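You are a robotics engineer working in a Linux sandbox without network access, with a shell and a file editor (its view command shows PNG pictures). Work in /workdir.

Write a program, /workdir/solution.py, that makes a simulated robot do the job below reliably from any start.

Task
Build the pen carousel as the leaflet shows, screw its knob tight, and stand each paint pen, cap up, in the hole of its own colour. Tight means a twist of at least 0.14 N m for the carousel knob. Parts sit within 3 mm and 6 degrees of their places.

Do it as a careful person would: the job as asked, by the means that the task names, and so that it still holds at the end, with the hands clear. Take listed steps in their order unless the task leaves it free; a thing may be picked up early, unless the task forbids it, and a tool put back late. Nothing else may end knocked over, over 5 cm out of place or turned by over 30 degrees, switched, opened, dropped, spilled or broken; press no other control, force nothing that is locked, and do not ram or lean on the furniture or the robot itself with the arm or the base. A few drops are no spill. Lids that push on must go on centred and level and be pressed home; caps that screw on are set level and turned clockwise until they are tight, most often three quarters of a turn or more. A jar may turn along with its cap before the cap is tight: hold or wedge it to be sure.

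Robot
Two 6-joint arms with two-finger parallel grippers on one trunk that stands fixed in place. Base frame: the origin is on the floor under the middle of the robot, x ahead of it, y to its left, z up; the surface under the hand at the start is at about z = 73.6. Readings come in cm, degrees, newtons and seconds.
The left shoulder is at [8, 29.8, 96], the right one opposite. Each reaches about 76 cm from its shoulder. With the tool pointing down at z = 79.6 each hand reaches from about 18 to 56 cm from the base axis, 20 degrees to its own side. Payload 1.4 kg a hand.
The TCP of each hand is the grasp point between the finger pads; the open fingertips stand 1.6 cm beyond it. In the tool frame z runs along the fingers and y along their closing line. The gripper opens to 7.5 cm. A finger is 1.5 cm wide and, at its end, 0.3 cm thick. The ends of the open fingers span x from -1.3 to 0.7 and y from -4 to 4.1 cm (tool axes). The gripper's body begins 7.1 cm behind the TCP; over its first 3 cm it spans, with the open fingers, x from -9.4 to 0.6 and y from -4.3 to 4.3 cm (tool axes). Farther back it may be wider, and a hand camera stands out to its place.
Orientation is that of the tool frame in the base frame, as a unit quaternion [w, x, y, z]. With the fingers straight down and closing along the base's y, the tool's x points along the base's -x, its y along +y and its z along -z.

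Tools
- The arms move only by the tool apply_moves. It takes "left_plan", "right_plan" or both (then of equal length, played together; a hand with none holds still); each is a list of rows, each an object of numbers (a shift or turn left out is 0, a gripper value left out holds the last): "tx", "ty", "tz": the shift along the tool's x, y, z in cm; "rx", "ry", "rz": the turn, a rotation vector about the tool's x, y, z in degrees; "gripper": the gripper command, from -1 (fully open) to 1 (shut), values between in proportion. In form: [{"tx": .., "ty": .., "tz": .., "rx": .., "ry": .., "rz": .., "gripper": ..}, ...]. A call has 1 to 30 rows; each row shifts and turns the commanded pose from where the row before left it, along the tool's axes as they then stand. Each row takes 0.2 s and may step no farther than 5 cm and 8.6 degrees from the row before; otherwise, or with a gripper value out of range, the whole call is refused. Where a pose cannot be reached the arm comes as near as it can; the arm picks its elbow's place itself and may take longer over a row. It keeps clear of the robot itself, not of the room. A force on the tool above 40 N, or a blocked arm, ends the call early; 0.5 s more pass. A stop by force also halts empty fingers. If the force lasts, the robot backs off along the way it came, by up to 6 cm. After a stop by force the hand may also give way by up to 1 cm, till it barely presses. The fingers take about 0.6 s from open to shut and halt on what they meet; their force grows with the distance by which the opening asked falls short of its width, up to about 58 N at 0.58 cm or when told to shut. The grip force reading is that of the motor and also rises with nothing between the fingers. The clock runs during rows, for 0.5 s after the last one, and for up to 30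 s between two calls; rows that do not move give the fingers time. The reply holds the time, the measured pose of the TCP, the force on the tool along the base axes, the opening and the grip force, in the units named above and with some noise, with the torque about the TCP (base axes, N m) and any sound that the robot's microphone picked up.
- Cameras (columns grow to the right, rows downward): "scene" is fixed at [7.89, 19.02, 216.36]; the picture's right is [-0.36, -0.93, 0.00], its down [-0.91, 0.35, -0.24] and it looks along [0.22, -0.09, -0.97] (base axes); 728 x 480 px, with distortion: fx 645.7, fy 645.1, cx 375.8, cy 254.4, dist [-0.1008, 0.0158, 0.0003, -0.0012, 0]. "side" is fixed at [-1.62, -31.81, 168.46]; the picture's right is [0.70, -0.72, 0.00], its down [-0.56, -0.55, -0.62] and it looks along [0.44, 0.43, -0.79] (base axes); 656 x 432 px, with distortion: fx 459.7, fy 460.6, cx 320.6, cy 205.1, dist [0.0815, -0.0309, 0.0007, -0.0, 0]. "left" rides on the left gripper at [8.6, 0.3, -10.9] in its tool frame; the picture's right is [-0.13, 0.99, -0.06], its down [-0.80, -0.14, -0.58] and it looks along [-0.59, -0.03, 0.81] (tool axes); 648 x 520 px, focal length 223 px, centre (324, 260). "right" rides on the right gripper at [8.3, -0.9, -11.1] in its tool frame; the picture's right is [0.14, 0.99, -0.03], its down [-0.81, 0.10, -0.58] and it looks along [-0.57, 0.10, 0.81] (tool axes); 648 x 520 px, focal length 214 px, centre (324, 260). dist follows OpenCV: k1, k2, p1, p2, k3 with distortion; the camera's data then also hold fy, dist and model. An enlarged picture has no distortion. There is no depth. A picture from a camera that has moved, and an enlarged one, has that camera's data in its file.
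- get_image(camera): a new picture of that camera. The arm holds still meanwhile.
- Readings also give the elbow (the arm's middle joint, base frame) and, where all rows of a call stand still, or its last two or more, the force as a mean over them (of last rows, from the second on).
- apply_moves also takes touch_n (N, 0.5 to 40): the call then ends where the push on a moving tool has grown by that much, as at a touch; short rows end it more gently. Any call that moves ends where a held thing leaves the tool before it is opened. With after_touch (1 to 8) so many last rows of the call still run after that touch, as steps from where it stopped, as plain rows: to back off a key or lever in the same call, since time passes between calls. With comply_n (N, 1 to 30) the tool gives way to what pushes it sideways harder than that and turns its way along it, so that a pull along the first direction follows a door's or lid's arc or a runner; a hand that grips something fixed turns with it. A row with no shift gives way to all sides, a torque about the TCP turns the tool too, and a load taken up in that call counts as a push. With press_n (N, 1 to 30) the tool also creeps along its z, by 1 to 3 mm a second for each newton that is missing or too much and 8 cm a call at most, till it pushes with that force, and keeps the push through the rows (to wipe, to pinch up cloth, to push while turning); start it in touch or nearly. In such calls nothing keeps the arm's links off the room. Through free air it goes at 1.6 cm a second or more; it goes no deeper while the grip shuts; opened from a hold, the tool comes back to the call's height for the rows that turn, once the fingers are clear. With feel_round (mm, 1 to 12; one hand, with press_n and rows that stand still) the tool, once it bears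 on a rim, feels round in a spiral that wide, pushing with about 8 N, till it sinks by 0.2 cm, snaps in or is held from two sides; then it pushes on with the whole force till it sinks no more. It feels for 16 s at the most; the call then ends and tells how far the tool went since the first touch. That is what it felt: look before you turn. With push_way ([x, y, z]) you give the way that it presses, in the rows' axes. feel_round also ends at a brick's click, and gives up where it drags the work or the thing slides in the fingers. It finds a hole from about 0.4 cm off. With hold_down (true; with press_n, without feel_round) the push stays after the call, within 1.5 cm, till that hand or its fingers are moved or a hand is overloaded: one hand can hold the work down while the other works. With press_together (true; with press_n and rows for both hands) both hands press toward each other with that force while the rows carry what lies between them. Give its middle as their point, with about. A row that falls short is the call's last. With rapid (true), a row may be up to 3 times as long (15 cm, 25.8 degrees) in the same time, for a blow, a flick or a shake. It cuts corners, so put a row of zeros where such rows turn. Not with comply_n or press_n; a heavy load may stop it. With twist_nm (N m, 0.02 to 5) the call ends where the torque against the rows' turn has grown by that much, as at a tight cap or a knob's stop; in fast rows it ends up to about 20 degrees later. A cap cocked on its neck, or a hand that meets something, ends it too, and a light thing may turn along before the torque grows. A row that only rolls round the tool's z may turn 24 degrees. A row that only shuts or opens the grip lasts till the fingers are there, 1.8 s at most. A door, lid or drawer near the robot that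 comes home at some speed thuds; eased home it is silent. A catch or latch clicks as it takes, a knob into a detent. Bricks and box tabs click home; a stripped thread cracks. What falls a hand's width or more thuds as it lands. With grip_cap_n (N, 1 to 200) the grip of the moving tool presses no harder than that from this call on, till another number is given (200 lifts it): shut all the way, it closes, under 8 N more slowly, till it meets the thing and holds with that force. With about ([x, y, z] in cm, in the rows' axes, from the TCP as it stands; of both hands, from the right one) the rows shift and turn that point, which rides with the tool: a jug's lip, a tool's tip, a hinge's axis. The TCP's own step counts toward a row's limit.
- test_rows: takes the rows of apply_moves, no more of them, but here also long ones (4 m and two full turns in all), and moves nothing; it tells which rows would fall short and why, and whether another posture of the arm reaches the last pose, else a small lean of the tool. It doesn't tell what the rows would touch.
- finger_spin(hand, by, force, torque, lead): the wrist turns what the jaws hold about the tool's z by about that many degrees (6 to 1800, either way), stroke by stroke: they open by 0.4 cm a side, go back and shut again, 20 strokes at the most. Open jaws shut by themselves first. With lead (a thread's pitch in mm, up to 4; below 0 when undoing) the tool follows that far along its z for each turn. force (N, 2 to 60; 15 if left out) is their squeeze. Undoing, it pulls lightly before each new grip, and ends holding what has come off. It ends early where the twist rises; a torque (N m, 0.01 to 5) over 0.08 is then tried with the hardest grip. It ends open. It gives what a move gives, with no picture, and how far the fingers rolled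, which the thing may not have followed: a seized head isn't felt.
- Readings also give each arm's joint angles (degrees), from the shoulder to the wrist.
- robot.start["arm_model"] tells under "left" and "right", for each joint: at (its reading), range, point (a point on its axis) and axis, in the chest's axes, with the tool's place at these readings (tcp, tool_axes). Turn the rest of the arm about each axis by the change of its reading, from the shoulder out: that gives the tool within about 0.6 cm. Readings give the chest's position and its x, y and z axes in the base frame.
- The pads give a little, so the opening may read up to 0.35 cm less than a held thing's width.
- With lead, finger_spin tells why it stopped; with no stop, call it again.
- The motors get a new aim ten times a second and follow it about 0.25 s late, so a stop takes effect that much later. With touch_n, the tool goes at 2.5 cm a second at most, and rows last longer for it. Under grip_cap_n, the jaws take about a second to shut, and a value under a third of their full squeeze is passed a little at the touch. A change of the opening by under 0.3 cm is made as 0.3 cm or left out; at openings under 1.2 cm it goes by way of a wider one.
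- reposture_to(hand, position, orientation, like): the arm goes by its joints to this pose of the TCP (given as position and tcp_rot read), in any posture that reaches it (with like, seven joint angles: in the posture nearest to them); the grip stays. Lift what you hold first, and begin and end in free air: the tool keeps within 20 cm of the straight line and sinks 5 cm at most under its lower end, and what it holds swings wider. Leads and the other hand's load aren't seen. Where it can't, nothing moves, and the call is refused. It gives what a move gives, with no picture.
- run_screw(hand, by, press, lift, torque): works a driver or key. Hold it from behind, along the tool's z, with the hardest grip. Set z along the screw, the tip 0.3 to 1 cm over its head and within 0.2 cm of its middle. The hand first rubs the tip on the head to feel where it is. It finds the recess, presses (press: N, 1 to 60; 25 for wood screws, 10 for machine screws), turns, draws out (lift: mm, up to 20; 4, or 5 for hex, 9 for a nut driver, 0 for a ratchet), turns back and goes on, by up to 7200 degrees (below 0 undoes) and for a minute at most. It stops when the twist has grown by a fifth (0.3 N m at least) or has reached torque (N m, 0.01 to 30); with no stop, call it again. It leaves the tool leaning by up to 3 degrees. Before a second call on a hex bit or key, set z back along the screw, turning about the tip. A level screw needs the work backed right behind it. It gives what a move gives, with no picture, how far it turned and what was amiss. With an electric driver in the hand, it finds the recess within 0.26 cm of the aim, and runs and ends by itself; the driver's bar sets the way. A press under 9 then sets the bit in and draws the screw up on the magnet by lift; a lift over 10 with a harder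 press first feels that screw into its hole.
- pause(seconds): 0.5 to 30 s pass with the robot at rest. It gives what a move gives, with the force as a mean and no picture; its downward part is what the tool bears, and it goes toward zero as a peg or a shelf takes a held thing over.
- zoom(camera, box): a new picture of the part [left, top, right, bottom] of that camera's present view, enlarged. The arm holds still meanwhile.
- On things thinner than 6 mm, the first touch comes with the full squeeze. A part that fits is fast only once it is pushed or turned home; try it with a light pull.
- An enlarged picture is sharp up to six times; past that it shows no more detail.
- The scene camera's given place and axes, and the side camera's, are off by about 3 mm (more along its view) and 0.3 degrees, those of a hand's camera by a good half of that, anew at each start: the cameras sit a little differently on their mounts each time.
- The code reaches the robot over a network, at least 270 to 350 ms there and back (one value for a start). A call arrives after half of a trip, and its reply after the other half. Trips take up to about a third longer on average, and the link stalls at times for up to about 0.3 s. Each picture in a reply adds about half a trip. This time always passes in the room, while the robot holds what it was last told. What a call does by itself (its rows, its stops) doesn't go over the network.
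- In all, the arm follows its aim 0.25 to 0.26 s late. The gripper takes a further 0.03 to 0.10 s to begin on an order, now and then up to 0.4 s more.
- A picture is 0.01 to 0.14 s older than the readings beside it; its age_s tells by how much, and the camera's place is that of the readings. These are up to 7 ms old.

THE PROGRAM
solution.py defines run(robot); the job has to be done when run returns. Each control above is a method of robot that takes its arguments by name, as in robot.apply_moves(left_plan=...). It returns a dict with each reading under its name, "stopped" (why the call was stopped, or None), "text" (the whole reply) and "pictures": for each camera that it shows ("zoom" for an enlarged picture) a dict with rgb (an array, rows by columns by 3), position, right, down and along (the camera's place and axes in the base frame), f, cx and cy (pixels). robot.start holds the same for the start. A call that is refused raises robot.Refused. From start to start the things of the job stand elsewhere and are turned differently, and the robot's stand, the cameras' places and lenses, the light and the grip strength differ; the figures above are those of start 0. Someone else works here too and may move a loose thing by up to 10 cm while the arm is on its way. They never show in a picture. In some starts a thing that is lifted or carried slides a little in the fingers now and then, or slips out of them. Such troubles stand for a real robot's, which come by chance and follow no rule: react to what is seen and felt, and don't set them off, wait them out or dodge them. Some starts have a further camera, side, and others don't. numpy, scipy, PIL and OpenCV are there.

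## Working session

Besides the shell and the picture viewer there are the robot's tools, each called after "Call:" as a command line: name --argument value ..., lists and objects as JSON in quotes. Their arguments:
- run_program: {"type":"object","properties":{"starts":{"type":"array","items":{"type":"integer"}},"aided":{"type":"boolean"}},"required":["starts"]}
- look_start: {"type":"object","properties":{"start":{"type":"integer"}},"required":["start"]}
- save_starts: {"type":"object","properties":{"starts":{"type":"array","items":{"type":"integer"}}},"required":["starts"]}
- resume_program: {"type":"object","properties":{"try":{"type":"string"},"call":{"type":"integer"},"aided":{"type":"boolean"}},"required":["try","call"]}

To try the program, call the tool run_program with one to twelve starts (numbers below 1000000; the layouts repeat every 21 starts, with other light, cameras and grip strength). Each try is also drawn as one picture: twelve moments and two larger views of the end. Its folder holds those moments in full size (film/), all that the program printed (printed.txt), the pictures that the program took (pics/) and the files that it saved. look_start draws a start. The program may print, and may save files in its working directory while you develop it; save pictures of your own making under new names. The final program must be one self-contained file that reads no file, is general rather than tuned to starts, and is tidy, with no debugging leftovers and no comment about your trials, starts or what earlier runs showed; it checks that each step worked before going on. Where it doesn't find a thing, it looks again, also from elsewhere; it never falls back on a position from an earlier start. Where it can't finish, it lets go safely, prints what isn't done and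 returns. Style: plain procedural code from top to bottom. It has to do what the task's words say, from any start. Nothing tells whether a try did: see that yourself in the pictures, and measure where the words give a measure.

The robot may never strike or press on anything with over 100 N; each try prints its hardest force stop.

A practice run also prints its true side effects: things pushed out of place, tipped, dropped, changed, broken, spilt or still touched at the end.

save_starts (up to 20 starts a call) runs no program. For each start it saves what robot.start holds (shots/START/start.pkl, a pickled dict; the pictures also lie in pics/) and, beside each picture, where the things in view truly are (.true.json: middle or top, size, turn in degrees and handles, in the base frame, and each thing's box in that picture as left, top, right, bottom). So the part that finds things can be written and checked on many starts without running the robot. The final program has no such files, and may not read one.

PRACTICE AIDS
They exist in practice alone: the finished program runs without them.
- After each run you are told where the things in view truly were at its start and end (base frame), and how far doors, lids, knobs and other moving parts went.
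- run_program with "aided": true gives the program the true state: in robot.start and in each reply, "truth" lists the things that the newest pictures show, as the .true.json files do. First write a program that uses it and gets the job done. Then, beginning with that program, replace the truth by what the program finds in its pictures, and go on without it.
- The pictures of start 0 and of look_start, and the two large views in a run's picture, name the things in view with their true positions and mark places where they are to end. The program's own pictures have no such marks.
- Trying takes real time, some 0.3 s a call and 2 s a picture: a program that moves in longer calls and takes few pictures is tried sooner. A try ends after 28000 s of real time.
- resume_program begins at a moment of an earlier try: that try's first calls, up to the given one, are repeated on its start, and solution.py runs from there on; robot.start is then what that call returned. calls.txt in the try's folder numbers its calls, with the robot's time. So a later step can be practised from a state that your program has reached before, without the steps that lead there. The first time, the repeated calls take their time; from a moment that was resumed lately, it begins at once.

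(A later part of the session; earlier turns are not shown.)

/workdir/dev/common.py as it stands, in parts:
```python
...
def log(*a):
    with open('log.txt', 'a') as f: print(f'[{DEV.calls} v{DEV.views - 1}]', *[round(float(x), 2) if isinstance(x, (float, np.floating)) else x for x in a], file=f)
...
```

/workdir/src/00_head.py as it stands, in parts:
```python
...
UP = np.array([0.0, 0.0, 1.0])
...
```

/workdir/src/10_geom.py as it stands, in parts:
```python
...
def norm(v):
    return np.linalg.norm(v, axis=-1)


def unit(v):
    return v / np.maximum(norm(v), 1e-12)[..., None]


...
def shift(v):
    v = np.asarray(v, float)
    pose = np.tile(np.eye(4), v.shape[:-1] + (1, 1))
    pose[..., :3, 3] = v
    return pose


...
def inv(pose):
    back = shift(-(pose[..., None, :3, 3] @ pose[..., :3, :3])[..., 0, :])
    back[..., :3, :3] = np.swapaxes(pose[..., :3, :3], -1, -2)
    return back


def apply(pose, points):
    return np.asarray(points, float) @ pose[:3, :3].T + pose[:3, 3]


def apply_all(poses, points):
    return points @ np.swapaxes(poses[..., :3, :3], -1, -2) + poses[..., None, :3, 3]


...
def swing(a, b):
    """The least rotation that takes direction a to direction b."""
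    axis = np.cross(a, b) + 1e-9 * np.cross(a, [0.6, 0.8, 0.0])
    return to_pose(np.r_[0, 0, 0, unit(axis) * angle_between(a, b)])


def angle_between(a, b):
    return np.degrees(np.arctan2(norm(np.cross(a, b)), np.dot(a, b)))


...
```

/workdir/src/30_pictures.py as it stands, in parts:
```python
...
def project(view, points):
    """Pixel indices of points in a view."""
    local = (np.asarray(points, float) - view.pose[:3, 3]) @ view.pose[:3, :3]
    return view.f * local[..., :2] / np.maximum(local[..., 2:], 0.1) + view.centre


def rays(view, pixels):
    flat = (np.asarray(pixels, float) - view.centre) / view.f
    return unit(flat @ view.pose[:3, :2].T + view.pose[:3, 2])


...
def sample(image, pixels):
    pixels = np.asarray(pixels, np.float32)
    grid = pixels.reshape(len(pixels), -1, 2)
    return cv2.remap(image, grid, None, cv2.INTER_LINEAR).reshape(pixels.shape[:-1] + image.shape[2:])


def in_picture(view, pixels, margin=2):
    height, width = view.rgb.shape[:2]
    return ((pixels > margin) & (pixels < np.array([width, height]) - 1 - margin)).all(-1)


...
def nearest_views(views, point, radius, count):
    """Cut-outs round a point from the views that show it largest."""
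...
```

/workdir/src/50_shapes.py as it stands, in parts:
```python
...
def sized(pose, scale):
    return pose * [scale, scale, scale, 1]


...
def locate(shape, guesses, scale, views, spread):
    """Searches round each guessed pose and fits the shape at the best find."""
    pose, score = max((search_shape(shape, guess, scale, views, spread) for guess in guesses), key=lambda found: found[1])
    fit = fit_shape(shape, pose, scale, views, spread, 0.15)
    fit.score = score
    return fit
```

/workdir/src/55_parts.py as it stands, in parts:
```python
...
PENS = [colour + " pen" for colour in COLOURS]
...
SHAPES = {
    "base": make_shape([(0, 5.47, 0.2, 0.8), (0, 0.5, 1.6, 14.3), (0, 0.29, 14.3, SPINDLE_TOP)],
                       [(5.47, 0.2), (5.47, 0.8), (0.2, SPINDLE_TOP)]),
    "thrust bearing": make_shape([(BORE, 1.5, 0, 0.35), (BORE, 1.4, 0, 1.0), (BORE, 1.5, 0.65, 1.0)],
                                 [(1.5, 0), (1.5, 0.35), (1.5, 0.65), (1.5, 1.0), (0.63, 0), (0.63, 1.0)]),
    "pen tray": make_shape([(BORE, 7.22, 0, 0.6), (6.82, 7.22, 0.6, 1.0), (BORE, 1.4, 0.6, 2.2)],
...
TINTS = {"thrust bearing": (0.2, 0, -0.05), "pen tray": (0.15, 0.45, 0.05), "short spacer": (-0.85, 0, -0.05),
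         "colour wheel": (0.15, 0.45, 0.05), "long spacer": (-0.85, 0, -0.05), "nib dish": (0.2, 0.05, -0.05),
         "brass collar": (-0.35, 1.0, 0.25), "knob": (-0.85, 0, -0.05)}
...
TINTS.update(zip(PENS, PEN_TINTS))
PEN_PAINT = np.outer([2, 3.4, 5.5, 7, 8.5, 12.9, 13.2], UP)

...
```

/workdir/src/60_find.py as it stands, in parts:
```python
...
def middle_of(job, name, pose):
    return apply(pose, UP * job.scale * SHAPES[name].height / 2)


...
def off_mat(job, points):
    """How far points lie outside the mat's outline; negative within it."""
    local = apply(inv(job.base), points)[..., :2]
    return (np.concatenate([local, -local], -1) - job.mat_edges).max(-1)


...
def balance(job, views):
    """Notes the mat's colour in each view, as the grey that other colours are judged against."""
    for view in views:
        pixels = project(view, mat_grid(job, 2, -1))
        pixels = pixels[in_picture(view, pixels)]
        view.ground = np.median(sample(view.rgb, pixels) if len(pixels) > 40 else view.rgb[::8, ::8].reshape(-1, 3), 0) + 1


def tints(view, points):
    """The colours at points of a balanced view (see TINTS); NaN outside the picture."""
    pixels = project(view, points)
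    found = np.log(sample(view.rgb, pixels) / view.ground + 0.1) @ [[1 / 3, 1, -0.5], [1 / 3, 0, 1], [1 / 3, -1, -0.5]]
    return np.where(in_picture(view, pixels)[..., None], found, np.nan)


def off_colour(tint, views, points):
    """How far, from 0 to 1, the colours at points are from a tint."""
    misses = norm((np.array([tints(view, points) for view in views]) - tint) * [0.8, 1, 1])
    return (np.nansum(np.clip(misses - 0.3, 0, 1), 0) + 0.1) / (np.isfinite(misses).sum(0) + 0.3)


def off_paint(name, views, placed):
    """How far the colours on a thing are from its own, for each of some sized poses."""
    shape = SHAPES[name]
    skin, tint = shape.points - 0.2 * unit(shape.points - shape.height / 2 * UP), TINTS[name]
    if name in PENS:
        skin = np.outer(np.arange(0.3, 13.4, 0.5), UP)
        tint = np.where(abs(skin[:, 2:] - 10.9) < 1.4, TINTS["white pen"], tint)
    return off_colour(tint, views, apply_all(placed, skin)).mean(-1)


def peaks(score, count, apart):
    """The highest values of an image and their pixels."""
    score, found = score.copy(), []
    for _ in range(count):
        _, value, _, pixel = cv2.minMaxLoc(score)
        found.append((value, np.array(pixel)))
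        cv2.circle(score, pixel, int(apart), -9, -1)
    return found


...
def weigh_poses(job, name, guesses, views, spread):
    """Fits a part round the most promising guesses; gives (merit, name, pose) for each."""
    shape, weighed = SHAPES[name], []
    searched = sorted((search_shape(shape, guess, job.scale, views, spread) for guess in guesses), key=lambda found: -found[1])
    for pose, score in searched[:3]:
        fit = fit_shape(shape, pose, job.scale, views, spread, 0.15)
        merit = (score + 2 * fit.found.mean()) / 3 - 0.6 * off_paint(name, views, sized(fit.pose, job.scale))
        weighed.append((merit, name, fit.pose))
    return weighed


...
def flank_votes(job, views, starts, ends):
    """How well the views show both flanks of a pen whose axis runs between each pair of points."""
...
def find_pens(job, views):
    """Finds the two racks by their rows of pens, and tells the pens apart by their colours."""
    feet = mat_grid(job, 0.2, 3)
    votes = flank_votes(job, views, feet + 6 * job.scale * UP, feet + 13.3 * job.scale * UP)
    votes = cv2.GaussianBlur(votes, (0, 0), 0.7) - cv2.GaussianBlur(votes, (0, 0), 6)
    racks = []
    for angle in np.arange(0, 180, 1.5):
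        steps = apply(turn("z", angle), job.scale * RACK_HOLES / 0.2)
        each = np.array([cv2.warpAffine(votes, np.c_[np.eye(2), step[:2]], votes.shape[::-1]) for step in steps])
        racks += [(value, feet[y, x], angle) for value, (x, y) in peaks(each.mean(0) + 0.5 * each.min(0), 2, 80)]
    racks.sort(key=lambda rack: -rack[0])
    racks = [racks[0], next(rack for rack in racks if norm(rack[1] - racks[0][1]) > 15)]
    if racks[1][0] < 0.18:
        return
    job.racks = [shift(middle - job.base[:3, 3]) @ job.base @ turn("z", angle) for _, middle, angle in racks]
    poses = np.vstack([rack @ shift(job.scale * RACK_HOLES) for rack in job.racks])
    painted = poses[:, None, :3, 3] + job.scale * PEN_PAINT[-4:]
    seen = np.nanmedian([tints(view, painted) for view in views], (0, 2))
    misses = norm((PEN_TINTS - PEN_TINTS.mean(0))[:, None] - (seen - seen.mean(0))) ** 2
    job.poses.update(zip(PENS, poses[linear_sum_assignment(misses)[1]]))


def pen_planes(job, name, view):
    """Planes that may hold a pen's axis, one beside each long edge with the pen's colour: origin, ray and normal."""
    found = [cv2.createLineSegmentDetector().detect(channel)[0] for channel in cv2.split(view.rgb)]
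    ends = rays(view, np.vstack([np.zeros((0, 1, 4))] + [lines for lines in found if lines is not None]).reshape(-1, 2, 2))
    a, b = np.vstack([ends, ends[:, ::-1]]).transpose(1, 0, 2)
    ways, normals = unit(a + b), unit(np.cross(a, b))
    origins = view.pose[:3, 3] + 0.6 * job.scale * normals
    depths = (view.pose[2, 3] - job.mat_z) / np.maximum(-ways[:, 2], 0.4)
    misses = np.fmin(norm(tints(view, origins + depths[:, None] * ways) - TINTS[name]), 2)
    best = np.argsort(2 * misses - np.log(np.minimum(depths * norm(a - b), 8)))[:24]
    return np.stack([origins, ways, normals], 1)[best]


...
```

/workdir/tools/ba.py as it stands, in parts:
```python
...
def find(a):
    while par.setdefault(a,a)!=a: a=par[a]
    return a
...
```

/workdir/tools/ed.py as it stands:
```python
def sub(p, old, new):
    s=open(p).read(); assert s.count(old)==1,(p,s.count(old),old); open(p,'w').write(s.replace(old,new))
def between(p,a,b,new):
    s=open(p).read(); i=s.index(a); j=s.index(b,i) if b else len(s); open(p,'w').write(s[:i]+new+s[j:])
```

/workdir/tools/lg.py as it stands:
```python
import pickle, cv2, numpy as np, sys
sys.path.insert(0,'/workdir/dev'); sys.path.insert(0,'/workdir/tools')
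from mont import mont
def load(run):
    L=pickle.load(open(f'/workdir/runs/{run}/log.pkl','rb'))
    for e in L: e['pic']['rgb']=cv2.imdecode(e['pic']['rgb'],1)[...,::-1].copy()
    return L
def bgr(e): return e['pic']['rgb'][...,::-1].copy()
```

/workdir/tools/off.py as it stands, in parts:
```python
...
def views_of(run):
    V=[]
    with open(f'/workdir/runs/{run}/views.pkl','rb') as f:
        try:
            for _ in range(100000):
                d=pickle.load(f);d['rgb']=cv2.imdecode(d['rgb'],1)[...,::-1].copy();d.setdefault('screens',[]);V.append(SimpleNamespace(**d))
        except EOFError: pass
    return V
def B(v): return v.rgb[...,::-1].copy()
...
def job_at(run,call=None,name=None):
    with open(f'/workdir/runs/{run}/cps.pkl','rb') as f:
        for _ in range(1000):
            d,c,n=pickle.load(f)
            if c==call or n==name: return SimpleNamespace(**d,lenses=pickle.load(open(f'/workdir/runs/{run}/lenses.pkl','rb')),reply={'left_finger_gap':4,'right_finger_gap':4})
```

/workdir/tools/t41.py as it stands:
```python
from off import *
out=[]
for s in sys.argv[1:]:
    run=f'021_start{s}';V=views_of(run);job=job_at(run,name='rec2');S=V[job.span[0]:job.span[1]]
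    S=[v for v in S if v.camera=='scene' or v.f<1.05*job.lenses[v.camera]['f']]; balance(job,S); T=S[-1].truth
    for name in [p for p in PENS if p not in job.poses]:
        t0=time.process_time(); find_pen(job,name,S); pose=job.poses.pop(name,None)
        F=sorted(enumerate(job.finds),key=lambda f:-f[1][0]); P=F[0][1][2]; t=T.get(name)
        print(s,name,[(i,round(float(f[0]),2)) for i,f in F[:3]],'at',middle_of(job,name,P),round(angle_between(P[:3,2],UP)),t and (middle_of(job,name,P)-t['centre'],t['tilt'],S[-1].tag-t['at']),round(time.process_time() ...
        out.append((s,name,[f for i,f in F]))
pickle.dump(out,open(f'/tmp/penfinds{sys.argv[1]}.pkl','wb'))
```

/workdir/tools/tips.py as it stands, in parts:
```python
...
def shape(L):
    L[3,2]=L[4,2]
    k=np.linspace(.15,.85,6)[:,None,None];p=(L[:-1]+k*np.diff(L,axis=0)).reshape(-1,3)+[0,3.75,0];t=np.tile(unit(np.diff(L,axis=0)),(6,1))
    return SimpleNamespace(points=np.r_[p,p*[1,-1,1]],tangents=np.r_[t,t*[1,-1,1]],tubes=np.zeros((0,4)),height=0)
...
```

```bash
cd /workdir && cat > /tmp/e.py <<'EOF'
import sys; sys.path.insert(0,'/workdir/tools')
from ed import *
p='src/30_pictures.py'
between(p,'def sample','def in_picture','''def sample(image, pixels):
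    count = pixels.size // 2
    rows = np.zeros((count // 512 + 1, 512, 2), np.float32)
    rows.reshape(-1, 2)[:count] = pixels.reshape(-1, 2)
    values = cv2.remap(image, rows, None, cv2.INTER_LINEAR).reshape(512 * len(rows), -1)
    return values[:count].reshape(pixels.shape[:-1] + image.shape[2:])


''')
EOF
python3 /tmp/e.py; cd tools; export OPENBLAS_NUM_THREADS=1; (timeout 550 python3 t41.py 51 52 55 56 > /tmp/o1 2>&1 &  timeout 550 python3 t41.py 58 59 61 > /tmp/o2 2>&1; wait); cat /tmp/o1; tail -6 /tmp/o2
cat > t42.py <<'EOF'
from off import *
R=pickle.load(open('/tmp/penfinds51.pkl','rb'))+pickle.load(open('/tmp/penfinds58.pkl','rb'))
ref={}
for s in sorted({r[0] for r in R}):
    run=f'021_start{s}';V=views_of(run);job=job_at(run,name='rec2');S=V[job.span[0]:job.span[1]]
    S=[v for v in S if v.camera=='scene' or v.f<1.05*job.lenses[v.camera]['f']]; balance(job,S); T=S[-1].truth
    F=sorted([f for r in R if r[0]==s for f in r[2]],key=lambda f:-f[0])
    for _,name,own in [r for r in R if r[0]==s]:
        t=T.get(name); ok=t and t['at']>S[0].tag
        c=[f for f in F if norm(middle_of(job,name,f[2])-t['centre'])<1.2] if ok else own
        if not c: print(s,name,'none'); continue
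        P=c[0][2]; ref[s,name]=P; near=nearest_views(S,middle_of(job,name,P),8,10)
        a=np.array([tints(v,apply(sized(P,job.scale),np.outer([.5,1,1.5,2,8.5,9,12.9],UP))) for v in near]); b=np.array([tints(v,apply(sized(P,job.scale),np.outer([10,11,12],UP))) for v in near])
        print(s,name,bool(ok),middle_of(job,name,P),round(angle_between(P[:3,2],UP)),'d',np.nanmedian(a,(0,1))-TINTS[name],'label',np.nanmedian(b,(0,1)))
pickle.dump(ref,open('/workdir/runs/penref.pkl','wb'))
EOF
python3 t42.py | sort -k2,2
```

```text
51 yellow pen [(0, 0.38), (1, 0.37), (2, 0.2)] at [54.04 11.71 77.32] 101 (array([-0.06, -0.39, -0.08]), 101, 0) 4.5
51 teal pen [(0, 0.64), (1, 0.34)] at [49.36 18.3  76.84] 87 (array([-0.04, -0.5 , -0.06]), 88, 0) 3.3
51 purple pen [(0, 0.48), (3, 0.46), (1, 0.44)] at [ 61.08 -29.96  75.55] 96 (array([-0.12, -0.46, -0.05]), 96, 0) 5.1
51 pink pen [(0, 0.7), (3, 0.3), (1, 0.28)] at [46.34 10.36 82.49] 0 (array([-0.06, -0.44, -0.01]), 0, 0) 5.5
51 white pen [(2, 0.38), (0, 0.36), (4, 0.36)] at [67.85  2.   74.73] 90 None 5.7
52 yellow pen [(0, 0.55), (1, 0.55), (2, 0.52)] at [53.54 -5.45 75.33] 90 (array([ 0.24, -0.05, -0.57]), 90, 0) 4.2
52 green pen [(0, 0.5), (5, 0.47), (2, 0.26)] at [47.84 47.13 81.45] 0 (array([ 0.34,  0.13, -0.65]), 0, 0) 5.5
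52 blue pen [(0, 0.58)] at [34.62 15.47 75.38] 90 (array([ 0.12,  0.07, -0.52]), 90, 0) 3.8
52 black pen [(1, 0.25), (0, 0.0), (4, -0.11)] at [ 17.94 -18.97  86.1 ] 89 None 5.0
52 grey pen [(7, 0.28), (4, 0.24), (2, 0.21)] at [40.34 29.71 74.79] 89 None 5.1
55 orange pen [(6, 0.52), (0, 0.42), (4, 0.21)] at [53.62 -7.03 81.22] 1 (array([ -8.88, -18.13,   5.12]), 111, 0) 5.7
55 yellow pen [(0, 0.57)] at [47.45 21.86 75.39] 90 (array([-0.05, -0.14,  0.49]), 90, 0) 3.5
55 blue pen [(1, 0.3), (0, 0.3)] at [63.2  -6.28 74.56] 93 (array([-0.2 , -0.18,  0.76]), 90, 0) 3.4
55 pink pen [(0, 0.66), (1, 0.35), (2, 0.31)] at [58.61 28.67 81.27] 0 (array([ 0.01, -0.13,  0.47]), 0, 0) 5.2
55 brown pen [(1, 0.66), (5, 0.33), (4, 0.26)] at [53.62 -7.03 81.22] 1 (array([-0.18, -0.13,  0.42]), 1, 0) 5.4
55 black pen [(0, 0.15), (7, -0.08), (3, -0.09)] at [ 18.06 -22.9   87.12] 90 None 5.1
56 green pen [(1, 0.54), (0, 0.52), (2, 0.52)] at [48.07 20.37 76.34] 95 (array([-0.73, -0.23,  0.04]), 95, 0) 4.4
56 teal pen [(0, 0.6)] at [ 46.71 -22.54  77.31] 102 (array([-0.79, -0.14,  0.21]), 102, 0) 3.4
56 pink pen [(0, 0.62), (2, 0.61), (1, 0.61)] at [41.5  -1.1  75.86] 90 (array([-0.7 , -0.2 ,  0.16]), 90, 0) 5.4
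56 grey pen [(6, 0.29), (3, 0.27), (9, 0.26)] at [45.5  23.77 75.91] 95 None 5.6
56 white pen [(4, 0.39), (2, 0.38), (0, 0.37)] at [71.83 10.89 80.47] 30 None 5.4
61 red pen [(0, 0.59)] at [ 53.56 -15.31  84.  ] 24 (array([ 0.06,  0.09, -0.1 ]), 24, 0) 3.6
61 yellow pen [(0, 0.55)] at [28.28 38.3  76.65] 89 (array([-0.12, -0.  ,  0.05]), 90, 0) 3.5
61 teal pen [(0, 0.62)] at [45.03 38.56 82.64] 0 (array([-0.07,  0.16,  0.04]), 0, 0) 3.2
61 brown pen [(2, 0.59), (3, 0.48), (5, 0.36)] at [41.7  -6.92 76.52] 89 (array([ 0.1 ,  0.08, -0.08]), 90, 0) 5.2
61 grey pen [(2, 0.29), (4, 0.28), (0, 0.26)] at [33.79  8.46 74.91] 91 None 5.0
61 white pen [(3, 0.39), (0, 0.38), (1, 0.36)] at [65.7  28.18 75.37] 88 None 5.2
52 black pen False [ 17.94 -18.97  86.1 ] 89 d [-0.    0.12  0.01] label [-0.83  0.1  -0.03]
55 black pen False [ 18.06 -22.9   87.12] 90 d [0.02 0.14 0.03] label [-0.82  0.14 -0.02]
58 black pen False [47.    3.4  82.18] 8 d [0.09 0.18 0.02] label [ 0.13 -0.04 -0.02]
52 blue pen True [34.62 15.47 75.38] 90 d [ 0.32  0.12 -0.03] label [ 0.56 -0.03 -0.05]
55 blue pen True [63.2  -6.28 74.56] 93 d [ 0.26  0.08 -0.  ] label [ 0.42 -0.03 -0.03]
58 blue pen True [37.51 65.62 77.64] 91 d [0.24 0.17 0.01] label [ 0.54 -0.06 -0.03]
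55 brown pen True [53.62 -7.03 81.22] 1 d [-0.1   0.11  0.01] label [ 0.12  0.02 -0.02]
59 brown pen True [ 34.35 -38.23  74.88] 89 d [ 0.16  0.02 -0.03] label [ 0.47 -0.02 -0.04]
61 brown pen True [41.7  -6.92 76.52] 89 d [ 0.42 -0.03  0.01] label [ 0.66 -0.04 -0.03]
52 green pen True [47.84 47.13 81.45] 0 d [ 0.09  0.28 -0.18] label [ 0.11 -0.01 -0.01]
56 green pen True [48.07 20.37 76.34] 95 d [ 0.34 -0.07 -0.02] label [ 0.58 -0.09 -0.06]
52 grey pen False [40.34 29.71 74.79] 89 d [-0.45  0.01  0.  ] label [ 0.11 -0.07 -0.01]
56 grey pen False [45.5  23.77 75.91] 95 d [-0.03  0.02  0.43] label [ 0.05 -0.09 -0.02]
59 grey pen False [49.62 20.99 74.72] 92 d [-0.24 -0.06 -0.02] label [ 0.03 -0.05 -0.01]
61 grey pen False [33.79  8.46 74.91] 91 d [ 0.19 -0.02  0.02] label [ 0.2  -0.09 -0.01]
55 orange pen True [62.3  10.86 76.59] 111 d [ 0.14 -0.89  0.01] label [ 0.5   0.03 -0.04]
58 orange pen True [33.57 14.79 75.24] 90 d [ 0.31 -0.25 -0.02] label [ 0.57 -0.06 -0.03]
59 orange pen none
51 pink pen True [46.34 10.36 82.49] 0 d [-0.09 -0.07 -0.03] label [ 0.13  0.   -0.09]
55 pink pen True [58.61 28.67 81.27] 0 d [-0.    0.03 -0.02] label [ 0.25 -0.01 -0.15]
56 pink pen True [41.5  -1.1  75.86] 90 d [ 0.36 -0.11  0.02] label [ 0.68 -0.08 -0.06]
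51 purple pen True [ 61.08 -29.96  75.55] 96 d [ 0.23 -0.03  0.08] label [ 0.54 -0.19 -0.05]
59 purple pen True [51.39 17.45 74.84] 90 d [0.29 0.03 0.06] label [ 0.46 -0.04 -0.03]
61 red pen True [ 53.56 -15.31  84.  ] 24 d [0.03 0.3  0.05] label [ 0.48 -0.02 -0.03]
51 teal pen True [49.36 18.3  76.84] 87 d [ 0.29  0.05 -0.06] label [ 0.52 -0.14 -0.06]
56 teal pen True [ 46.71 -22.54  77.31] 102 d [ 0.33 -0.08 -0.01] label [ 0.52 -0.09 -0.04]
58 teal pen True [56.05  0.51 83.15] 17 d [ 0.09 -0.08  0.03] label [ 0.47 -0.09 -0.03]
59 teal pen True [ 39.06 -16.93  74.89] 90 d [0.16 0.06 0.03] label [ 0.51 -0.07 -0.03]
61 teal pen True [45.03 38.56 82.64] 0 d [-0.23 -0.17  0.11] label [ 0.18 -0.01 -0.01]
51 white pen False [67.85  2.   74.73] 90 d [ 0.04  0.01 -0.01] label [ 0.46  0.01 -0.04]
56 white pen False [71.83 10.89 80.47] 30 d [ 0.16 -0.04 -0.04] label [ 0.63 -0.08 -0.08]
58 white pen False [49.85 46.11 81.58] 0 d [-0.22 -0.01 -0.  ] label [ 0.3  -0.03 -0.03]
61 white pen False [65.7  28.18 75.37] 88 d [0.06 0.1  0.  ] label [ 0.47  0.08 -0.03]
51 yellow pen True [54.04 11.71 77.32] 101 d [0.09 0.14 0.08] label [ 0.48 -0.11 -0.05]
52 yellow pen True [53.54 -5.45 75.33] 90 d [ 0.37 -0.13 -0.04] label [ 0.59 -0.03 -0.05]
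55 yellow pen True [47.45 21.86 75.39] 90 d [0.16 0.16 0.07] label [ 0.48 -0.03 -0.02]
58 yellow pen True [47.16  1.7  77.99] 89 d [ 0.25 -0.22 -0.07] label [ 0.5  -0.06 -0.02]
59 yellow pen True [ 58.12 -44.34  74.41] 96 d [ 0.23 -0.34 -0.11] label [ 0.5  -0.03  0.  ]
61 yellow pen True [28.28 38.3  76.65] 89 d [ 0.44 -0.17 -0.06] label [ 0.66 -0.02 -0.03]
```

```bash
cd /workdir && cat > /tmp/e.py <<'EOF'
import sys; sys.path.insert(0,'/workdir/tools')
from ed import *
p='src/60_find.py'
between(p,'def pen_planes',None,'''def on_table(job, points):
    """Which points lie where a thing can come to rest: over the mat or near it, short of the leaflet and the robot."""
    x, _, z = np.moveaxis(apply(inv(job.base), points), -1, 0)
    return (off_mat(job, points) < 14) & (x < job.mat_edges[0] + 3) & (points[..., 0] > 20) & (abs(z - 9) < 10.2)


def pen_planes(job, name, view):
    """Planes that may hold a pen's axis, one beside each long edge with the pen's colour: origin, ray and normal."""
    tint = TINTS[name] + TOP_LIGHT / 2
    image = np.uint8(np.clip(128 + 150 * to_tints(view.rgb, view.ground) @ unit(tint), 0, 255))
    lines = cv2.createLineSegmentDetector().detect(image)[0]
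    ends = rays(view, np.reshape([] if lines is None else lines, (-1, 2, 2)))
    a, b = np.vstack([ends, ends[:, ::-1]]).transpose(1, 0, 2)
    ways, normals = unit(a + b), unit(np.cross(a, b))
    origins = view.pose[:3, 3] + 0.6 * job.scale * normals
    depths = (view.pose[2, 3] - job.mat_z - 2) / np.maximum(-ways[:, 2], 0.5)
    spots = origins + depths[:, None] * ways
    misses = np.fmin(norm((tints(view, spots) - tint) * [0.5, 1, 1]), 2) + ~on_table(job, spots)
    best = np.argsort(2 * misses - np.log(np.minimum(depths * norm(a - b), 8)))[:30]
    return np.stack([origins, ways, normals], 1)[best]


def pen_axes(job, name, views):
    """Lines that may be a pen's axis, the likeliest first, as points and directions: where planes from two views meet."""
    origins, ways, normals = np.vstack([pen_planes(job, name, view) for view in views]).transpose(1, 0, 2)
    depths = ((origins * normals).sum(1) - origins @ normals.T) / (ways @ normals.T + 1e-9)
    points, axes = origins[:, None] + depths[..., None] * ways[:, None], np.cross(normals[:, None], normals)
    likely = (norm(axes) > 0.3) & (norm(points - points.swapaxes(0, 1)) < 6) & on_table(job, points)
    points, axes = points[likely], unit(axes[likely])
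    scores = flank_votes(job, views, points - 3 * axes, points + 3 * axes) - off_colour(TINTS[name] + TOP_LIGHT / 2, views, points)
    return points[np.argsort(-scores)], axes[np.argsort(-scores)]


def find_pen(job, name, views):
    """Looks for one pen, however it stands or lies, and notes its pose."""
    points, axes = pen_axes(job, name, views)
    known, finds = [job.base] + [job.poses[pen] for pen in PENS if pen in job.poses], []
    for point, axis in zip(points[:3000], axes):
        local = apply_all(inv(np.array(known)), point[None])[:, 0]
        if len(finds) < 10 and ((norm(local[:, :2]) > 1) | (abs(local[:, 2] - 7) > 9)).all():
            poses = np.vstack([shift(point) @ swing(UP, way) @ shift(np.outer(np.arange(-13, 0, 0.25), UP)) for way in (axis, -axis)])
            near = nearest_views(views, point, 12, 10)
            placed = sized(poses, job.scale)
            ends = apply_all(placed, np.outer([0.2, 13.3], UP)).swapaxes(0, 1)
            known.append(poses[np.argmax(0.2 * flank_votes(job, near, *ends) - off_paint(name, near, placed))])
            finds += weigh_poses(job, name, known[-1:], near, [0.3, 0.3, 0.3, 1.5, 1.5, 1.5, 0])
    job.finds = finds
    merit, _, pose = max(finds, key=lambda find: find[0], default=(0, name, None))
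    if merit > 0.3:
        job.poses[name] = pose
''')
between(p,'def tints','def off_colour','''def to_tints(rgb, ground):
    return np.log(rgb / ground + 0.1) @ [[1 / 3, 1, -0.5], [1 / 3, 0, 1], [1 / 3, -1, -0.5]]


def tints(view, points):
    """The colours at points of a balanced view (see TINTS); NaN outside the picture."""
    pixels = project(view, points)
    return np.where(in_picture(view, pixels)[..., None], to_tints(sample(view.rgb, pixels), view.ground), np.nan)


''')
sub(p,'''        tint = np.where(abs(skin[:, 2:] - 10.9) < 1.4, TINTS["white pen"], tint)
''','''        tint = np.where(abs(skin[:, 2:] - 10.9) < 1.4, TINTS["white pen"], tint)
        tint = np.minimum(tint + TOP_LIGHT * norm(unit(placed[..., :3, 2])[..., None, None, :2]), [0.5, 2, 2])
''')
sub('src/55_parts.py','PEN_PAINT =','TOP_LIGHT = np.array([0.28, 0, 0])  # how much brighter a pen is when it lies\nPEN_PAINT =')
EOF
python3 /tmp/e.py; cd tools; cat > t41.py <<'EOF'
from off import *
out=[]; ref=pickle.load(open('/workdir/runs/penref.pkl','rb'))
good={k:v for k,v in ref.items() if k[1] not in PENS[-3:] or k[0]=='58'}
import os
if os.path.exists('/workdir/runs/penref2.pkl'): good=pickle.load(open('/workdir/runs/penref2.pkl','rb'))
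for s in sys.argv[1:]:
    run=f'021_start{s}';V=views_of(run);job=job_at(run,name='rec2');S=V[job.span[0]:job.span[1]]
    S=[v for v in S if v.camera=='scene' or v.f<1.05*job.lenses[v.camera]['f']]; balance(job,S); T=S[-1].truth; P0=dict(job.poses)
    for name in [p for p in PENS if p not in P0]:
        job.poses={**P0,**{k[1]:v for k,v in good.items() if k[0]==s and k[1]!=name}}
        t0=time.process_time(); find_pen(job,name,S); pose=job.poses.pop(name,None)
        F=sorted(enumerate(job.finds),key=lambda f:-f[1][0]); P=F[0][1][2]; t=T.get(name)
        G=F[:1]+[f for f in F if norm(middle_of(job,name,f[1][2])-middle_of(job,name,P))>3][:1]
        def more(Q):
            near=nearest_views(S,middle_of(job,name,Q),8,10); q=sized(Q,job.scale)
            return np.array([flank_votes(job,near,apply(q,[.3*UP]),apply(q,[13*UP]))[0],off_paint(name,near,q)])
        print(s,name,[(i,round(float(f[0]),2),more(f[2])) for i,f in G],'at',middle_of(job,name,P).round(1),round(angle_between(P[:3,2],UP)),t and (middle_of(job,name,P)-t['centre']).round(1),(s,name) in good and norm((good[s,name]-P)[:3,3]).round(2),round(time.process_time()-t0,1),flush=True)
        out.append((s,name,[f for i,f in F]))
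pickle.dump(out,open(f'/tmp/penfinds{sys.argv[1]}.pkl','wb'))
EOF
export OPENBLAS_NUM_THREADS=1; (timeout 550 python3 t41.py 51 52 55 56 > /tmp/o1 2>&1 &  timeout 550 python3 t41.py 58 59 61 > /tmp/o2 2>&1; wait); cat /tmp/o1 /tmp/o2 | sed 's/array//g' | sort -k2,2
```

```text
52 black pen [(0, 0.59, ([0.49, 0.03])), (3, 0.31, ([0.43, 0.08]))] at [38.8 26.1 75.2] 89 None False 4.6
55 black pen [(5, 0.37, ([0.46, 0.19])), (6, 0.3, ([0.51, 0.16]))] at [61.4 32.4 81.5] 0 None False 5.1
58 black pen [(0, 0.48, ([0.37, 0.14])), (3, 0.33, ([0.43, 0.07]))] at [47.   3.4 82.2] 8 None 0.0 5.1
52 blue pen [(0, 0.61, ([0.68, 0.04]))] at [34.6 15.5 75.4] 90 [ 0.1  0.1 -0.5] 0.02 2.6
55 blue pen [(1, 0.34, ([0.35, 0.14])), (7, 0.18, ([0.21, 0.22]))] at [63.6 -6.3 74.5] 90 [ 0.2 -0.2  0.7] 0.6 4.7
58 blue pen [(0, 0.69, ([0.52, 0.11])), (3, 0.14, ([0.17, 0.5 ]))] at [37.5 65.6 77.6] 91 [-0.2 -0.6 -0.1] 0.0 4.9
55 brown pen [(0, 0.66, ([0.64, 0.08])), (9, 0.29, ([0.48, 0.09]))] at [53.6 -7.  81.2] 1 [-0.2 -0.1  0.4] 0.0 5.1
59 brown pen [(0, 0.61, ([0.59, 0.03])), (3, 0.3, ([0.26, 0.13]))] at [ 34.4 -38.2  74.9] 89 [ 0.6 -0.2 -0.1] 0.0 4.4
61 brown pen [(0, 0.61, ([0.61, 0.09])), (9, 0.32, ([0.48, 0.06]))] at [41.7 -6.9 76.5] 89 [ 0.1  0.1 -0.1] 0.01 4.7
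52 green pen [(0, 0.5, ([0.42, 0.13])), (6, 0.13, ([0.24, 0.24]))] at [47.8 47.1 81.4] 0 [ 0.3  0.1 -0.7] 0.01 4.2
56 green pen [(0, 0.55, ([0.6 , 0.06])), (5, 0.17, ([0.35, 0.25]))] at [48.1 20.3 76.3] 95 [-0.7 -0.3  0. ] 0.05 5.1
52 grey pen [(4, 0.27, ([0.15, 0.03])), (7, 0.26, ([0.68, 0.45]))] at [27.9 68.7 75.7] 89 None False 4.3
56 grey pen [(0, 0.61, ([0.66, 0.07])), (5, 0.41, ([0.44, 0.12]))] at [51.8 11.7 77.1] 85 None False 5.1
59 grey pen [(2, 0.35, ([0.23, 0.04])), (5, 0.34, ([0.21, 0.01]))] at [64.9 -6.9 73.5] 91 None False 4.8
61 grey pen [(1, 0.67, ([0.74, 0.04])), (0, 0.55, ([0.59, 0.01]))] at [28.9 15.7 76.6] 90 None False 5.4
55 orange pen [(7, 0.43, ([0.75, 0.38])), (3, 0.27, ([0.11, 0.17]))] at [47.5 21.9 75.4] 90 [-15.   10.8  -0.7] 11.27 4.9
58 orange pen [(0, 0.65, ([0.75, 0.12])), (5, 0.26, ([0.45, 0.27]))] at [33.6 14.8 75.2] 90 [-0.2 -0.5  0.2] 0.02 4.9
59 orange pen [(5, 0.22, ([0.27, 0.3 ])), (6, 0.21, ([0.36, 0.28]))] at [ 48.2 -32.3  74.8] 89 [ -8.  -30.7  -0.3] False 4.2
51 pink pen [(1, 0.71, ([0.56, 0.03])), (0, 0.61, ([0.75, 0.11]))] at [46.3 10.4 82.5] 0 [-0.1 -0.4 -0. ] 0.0 5.0
55 pink pen [(0, 0.64, ([0.56, 0.03])), (2, 0.3, ([0.23, 0.11]))] at [58.6 28.7 81.3] 0 [ 0.  -0.1  0.5] 0.01 4.5
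56 pink pen [(0, 0.64, ([0.63, 0.02])), (1, 0.57, ([0.67, 0.14]))] at [41.5 -1.1 75.9] 90 [-0.7 -0.2  0.2] 0.01 5.4
51 purple pen [(0, 0.49, ([0.4 , 0.09])), (2, 0.22, ([0.48, 0.28]))] at [ 61.1 -30.   75.6] 96 [-0.1 -0.5 -0. ] 0.01 4.8
59 purple pen [(2, 0.57, ([0.52, 0.06])), (5, 0.18, ([0.1 , 0.12]))] at [51.4 17.5 74.8] 89 [ 0.5  0.1 -0.3] 0.05 4.3
61 red pen [(0, 0.59, ([0.7, 0.1])), (8, 0.19, ([0.4 , 0.43]))] at [ 53.6 -15.3  84. ] 23 [ 0.1  0.1 -0.1] 0.03 4.7
51 teal pen [(0, 0.65, ([0.75, 0.06])), (7, 0.05, ([0.29, 0.52]))] at [49.4 18.3 76.8] 87 [-0.  -0.5 -0.1] 0.02 4.6
56 teal pen [(0, 0.61, ([0.65, 0.04])), (4, -0.1, ([0.01, 0.39]))] at [ 46.7 -22.5  77.3] 102 [-0.8 -0.1  0.2] 0.01 4.9
58 teal pen [(4, 0.51, ([0.52, 0.31])), (0, 0.47, ([0.55, 0.13]))] at [37.5 65.6 77.6] 91 [-18.9  64.6  -5.3] 61.04 4.8
59 teal pen [(1, 0.63, ([0.62, 0.04])), (5, 0.16, ([0.3 , 0.23]))] at [ 39.1 -16.9  74.9] 90 [ 0.6 -0.1 -0.2] 0.05 4.8
61 teal pen [(0, 0.63, ([0.61, 0.21])), (2, 0.07, ([0.55, 0.58]))] at [45.  38.6 82.6] 0 [-0.1  0.2  0. ] 0.0 3.7
51 white pen [(0, 0.68, ([0.73, 0.01])), (9, 0.24, ([0.29, 0.02]))] at [41.5  5.3 76.1] 90 None False 4.7
56 white pen [(0, 0.63, ([0.67, 0.02])), (2, 0.42, ([0.51, 0.04]))] at [51.8 11.7 77.2] 95 None False 5.4
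58 white pen [(3, 0.4, ([0.42, 0.03])), (6, 0.2, ([0.18, 0.14]))] at [49.8 46.1 82.8] 180 None 15.76 4.9
61 white pen [(0, 0.69, ([0.73, 0.01])), (1, 0.44, ([0.45, 0.02]))] at [28.9 15.7 76.6] 90 None False 5.7
51 yellow pen [(1, 0.39, ([0.5 , 0.25])), (6, -0.01, ([0.18, 0.4 ]))] at [54.  11.7 77.3] 100 [-0.1 -0.4 -0.1] 0.02 5.0
52 yellow pen [(2, 0.56, ([0.69, 0.13])), (9, 0.11, ([0.2, 0.5]))] at [53.5 -5.4 75.3] 90 [ 0.2 -0.  -0.6] 0.0 4.9
55 yellow pen [(0, 0.58, ([0.75, 0.15])), (6, -0.03, ([0.37, 0.54]))] at [47.5 21.9 75.4] 90 [-0.  -0.1  0.5] 0.01 5.3
58 yellow pen [(5, 0.48, ([0.74, 0.35])), (3, 0.43, ([0.54, 0.23]))] at [33.6 14.8 75.2] 90 [-13.9  12.6  -2.5] 13.08 4.7
59 yellow pen [(0, 0.44, ([0.5 , 0.17])), (7, 0.11, ([0.26, 0.27]))] at [ 58.1 -44.3  74.4] 96 [ 0.7 -0.  -0.1] 0.02 4.2
61 yellow pen [(0, 0.59, ([0.72, 0.15])), (7, 0.08, ([0.4, 0.6]))] at [28.3 38.3 76.7] 89 [-0.1 -0.   0.1] 0.0 4.6
```

```bash
cd /workdir/tools; cat > t43.py <<'EOF'
from off import *
R=pickle.load(open('/tmp/penfinds51.pkl','rb'))+pickle.load(open('/tmp/penfinds58.pkl','rb'))
rows=[]
for s,name,F in R:
    if name!='white pen': continue
    run=f'021_start{s}';V=views_of(run);job=job_at(run,name='rec2');S=V[job.span[0]:job.span[1]]; balance(job,S)
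    g=F[0][2];ims=[];prof=[]
    for v in nearest_views(S,middle_of(job,name,g),8,8):
        z,a=np.meshgrid(np.arange(-1.5,15,0.03),np.linspace(-1,1,40))
        side=unit(np.cross(g[:3,2],g[:3,3]-v.pose[:3,3])); fw=np.cross(g[:3,2],side)
        pts=g[:3,3]+job.scale*(z[...,None]*g[:3,2]+a[...,None]*side+0.5*fw)
        im=sample(B(v),project(v,pts)); prof.append(np.nanmean(tints(v,pts[14:26]),0))
        for zz in (0,9.5,12.3,13.5): x=int((zz+1.5)/0.03); cv2.line(im,(x,0),(x,6),(0,0,255))
        ims.append(im)
    p=np.nanmedian(prof,0)[50:500].reshape(-1,25,3).mean(1); print(s);print(p.T)
    rows.append(np.vstack(ims+[0*im]*(8-len(ims))))
cv2.imwrite('../v/a.png',np.vstack([np.hstack(rows[:2]),np.hstack(rows[2:])]))
EOF
OPENBLAS_NUM_THREADS=1 python3 t43.py 2>/dev/null
```

```text
51
[[ 0.59  0.64  0.64  0.64  0.64  0.64  0.64  0.63  0.63  0.63  0.63  0.62  0.58  0.53  0.55  0.55  0.59  0.59]
 [-0.04 -0.04 -0.04 -0.04 -0.04 -0.04 -0.04 -0.04 -0.04 -0.04 -0.04 -0.03 -0.04 -0.06 -0.06 -0.06 -0.04 -0.03]
 [-0.02 -0.02 -0.02 -0.02 -0.02 -0.02 -0.02 -0.02 -0.02 -0.02 -0.02 -0.02 -0.02 -0.03 -0.02 -0.02 -0.02 -0.02]]
56
[[ 0.69  0.71  0.68  0.68  0.67  0.68  0.71  0.72  0.72  0.72  0.71  0.71  0.69  0.68  0.68  0.68  0.69  0.69]
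 [-0.17 -0.19 -0.19 -0.19 -0.18 -0.18 -0.18 -0.18 -0.18 -0.18 -0.18 -0.18 -0.18 -0.18 -0.18 -0.18 -0.18 -0.18]
 [-0.09 -0.09 -0.1  -0.1  -0.1  -0.1  -0.09 -0.09 -0.09 -0.09 -0.09 -0.09 -0.09 -0.09 -0.09 -0.09 -0.09 -0.09]]
58
[[ 0.57  0.61  0.5   0.38  0.32  0.27  0.24  0.47  0.42  0.38  0.36  0.33  0.32  0.26  0.21  0.18  0.13  0.05]
 [ 0.01 -0.01 -0.01 -0.04 -0.05 -0.04 -0.07 -0.06 -0.05 -0.05 -0.05 -0.03 -0.02 -0.01 -0.01 -0.02 -0.04 -0.04]
 [-0.04 -0.03 -0.04 -0.03 -0.04 -0.03 -0.03 -0.04 -0.04 -0.04 -0.04 -0.04 -0.04 -0.04 -0.03 -0.03 -0.03 -0.03]]
61
[[ 0.64  0.69  0.68  0.68  0.7   0.7   0.7   0.69  0.69  0.69  0.68  0.67  0.6   0.54  0.55  0.56  0.61  0.63]
 [-0.02 -0.02 -0.02 -0.01 -0.01 -0.01 -0.01 -0.01 -0.01 -0.01 -0.   -0.   -0.   -0.01 -0.01 -0.01  0.01  0.02]
 [-0.05 -0.05 -0.05 -0.05 -0.05 -0.05 -0.05 -0.05 -0.05 -0.04 -0.04 -0.04 -0.03 -0.03 -0.03 -0.03 -0.03 -0.04]]
```

View /workdir/v/a.png

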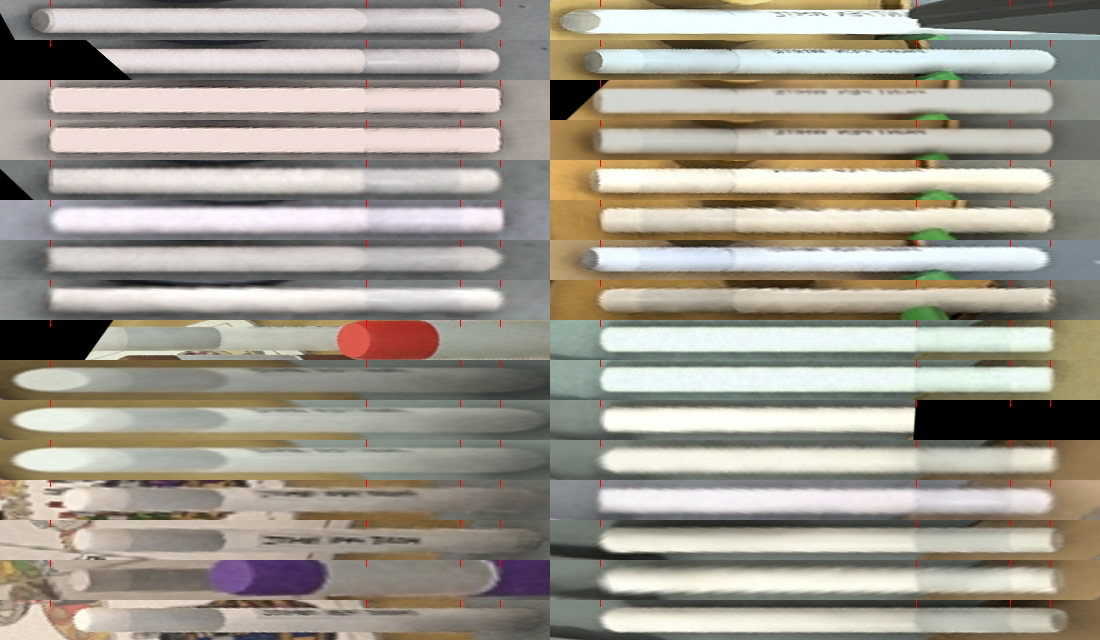

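```bash
cd /workdir && cat > /tmp/e.py <<'EOF'
import sys; sys.path.insert(0,'/workdir/tools')
from ed import *
p='src/60_find.py'
between(p,'def find_pen(',None,'''def pen_merits(job, name, views, poses):
    """How well the views show a pen's flanks, its colour and the step to its pale band, at each of some poses."""
    points, axes = apply_all(sized(poses, job.scale), PEN_SPOTS), poses[:, None, :3, 2]
    contrast, steps = BAND_TINT - TINTS[name], []
    for view in views:
        seen = tints(view, points + 0.6 * unit(np.cross(axes, np.cross(view.pose[:3, 3] - points, axes))))
        steps.append((seen[:, [-3, -2]] - seen[:, [-4, -1]]) @ contrast / (contrast @ contrast))
    band = np.clip(np.nan_to_num(steps), -0.5, 0.5).mean(0) @ [0.7, 0.3]
    paint = off_colour(TINTS[name] + TOP_LIGHT * norm(axes[..., :2]), views, points[:, :-3]).mean(1)
    job.parts_=np.array([flank_votes(job, views, points[:, 0], points[:, -1]), band, paint])
    return flank_votes(job, views, points[:, 0], points[:, -1]) + band - paint


def on_axes(poses, point):
    """Whether a point lies on the axis of a pen or spindle at one of the poses."""
    local = apply_all(inv(np.array(poses)), point[None])[:, 0]
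    return ((norm(local[:, :2]) < 0.8) & (abs(local[:, 2] - 7) < 9)).any()


def find_pen(job, name, views):
    """Looks for one pen, however it stands or lies, and notes its pose."""
    known, tried, best = [job.base] + [job.poses[pen] for pen in PENS if pen in job.poses], [], 0.4
    job.finds = []
    for point, axis in zip(*pen_axes(job, name, views)):
        if len(tried) < 14 and not on_axes(known + tried, point):
            poses = np.vstack([shift(point) @ swing(UP, way) @ shift(np.outer(np.arange(-13, 0, 0.2), UP)) for way in (axis, -axis)])
            near = nearest_views(views, point, 12, 10)
            tried.append(poses[pen_merits(job, name, near, poses).argmax()])
            pose = locate(SHAPES[name], tried[-1:], job.scale, near, [0.25, 0.25, 0.25, 1.5, 1.5, 1.5, 0]).pose
            merit = pen_merits(job, name, near, pose[None])[0]
            if not on_axes(known, middle_of(job, name, pose)): job.finds.append((merit,name,pose,job.parts_[:,0]))
            if merit > best and not on_axes(known, middle_of(job, name, pose)):
                job.poses[name], best = pose, merit
''')
between(p,'def off_paint','def peaks','')
sub(p,"off_paint(name, views, sized(fit.pose, job.scale))","off_colour(TINTS[name], views, apply(sized(fit.pose, job.scale), skin)).mean()")
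sub(p,"    searched = sorted((search","    skin = shape.points - 0.2 * unit(shape.points - shape.height / 2 * UP)\n    searched = sorted((search")
sub(p,"    return points[np.argsort(-scores)], axes[np.argsort(-scores)]","    best = np.argsort(-scores)[:3000]\n    return points[best], axes[best]")
sub(p,"job.scale * PEN_PAINT[-4:]","job.scale * np.outer([7, 8.5, 12.9, 13.2], UP)")
sub('src/55_parts.py','PEN_PAINT = np.outer([2, 3.4, 5.5, 7, 8.5, 12.9, 13.2], UP)','BAND_TINT = np.array([0.27, -0.03, -0.03])\nPEN_SPOTS = np.outer([0.3, 1, 2, 3.5, 5, 6.5, 8, 9.1, 9.9, 11.9, 12.8], UP)  # the last four lie on either side of the band\'s ends')
EOF
python3 /tmp/e.py; cd tools; python3 - <<'EOF'
import pickle
R=pickle.load(open('/tmp/penfinds51.pkl','rb'))+pickle.load(open('/tmp/penfinds58.pkl','rb'))
ref=pickle.load(open('/workdir/runs/penref.pkl','rb'))
good={k:v for k,v in ref.items() if k[1].split()[0] not in ('black','grey','white') or k[0]=='58'}
for s,n,F in R:
    if n in('white pen','black pen') and s!='58': good[s,n]=F[0][2]
pickle.dump(good,open('/workdir/runs/penref2.pkl','wb'))
s=open('t41.py').read()
i=s.index('        def more');j=s.index('        print(s,name')
open('t41.py','w').write((s[:i]+s[j:]).replace('more(f[2])','f[3]'))
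EOF
export OPENBLAS_NUM_THREADS=1; (timeout 550 python3 t41.py 51 52 55 56 > /tmp/o1 2>&1 &  timeout 550 python3 t41.py 58 59 61 > /tmp/o2 2>&1; wait); cat /tmp/o1 /tmp/o2 | sed 's/array//g' | sort -k2,2
```

```text
                            ~~~~~~~~^^^^^^^^^^^^
                            ~~~~~~~~^^^^^^^^^^^^
                       ~~~~~~~~~~^^^^^^^^^^^^^^^^^^^^^^^^
                       ~~~~~~~~~~^^^^^^^^^^^^^^^^^^^^^^^^
                   ~~~~~~~~~~~~~~~~~~~~~~~~~~~~~~~~~~~~~~~~~~~~~~~~~~^~~~~~
                   ~~~~~~~~~~~~~~~~~~~~~~~~~~~~~~~~~~~~~~~~~~~~~~~~~~^~~~~~
            ~~~~~~~~~~^^^^^^^^^^^^^^^^^^^^^^^^^^^^^^^^^^^^^^^^^^^^^^^^^^^^^^^^^^^^^^^^^^^^^^
            ~~~~~~~~~~^^^^^^^^^^^^^^^^^^^^^^^^^^^^^^^^^^^^^^^^^^^^^^^^^^^^^^^^^^^^^^^^^^^^^^
  File "/workdir/src/60_find.py", line 286, in pen_merits
  File "/workdir/src/60_find.py", line 286, in pen_merits
  File "/workdir/src/60_find.py", line 305, in find_pen
  File "/workdir/src/60_find.py", line 305, in find_pen
  File "/workdir/src/60_find.py", line 60, in off_colour
  File "/workdir/src/60_find.py", line 60, in off_colour
  File "/workdir/tools/t41.py", line 11, in <module>
  File "/workdir/tools/t41.py", line 11, in <module>
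Traceback (most recent call last):
Traceback (most recent call last):
ValueError: operands could not be broadcast together with shapes (10,130,8,3) (130,3) 
ValueError: operands could not be broadcast together with shapes (10,130,8,3) (130,3) 
```

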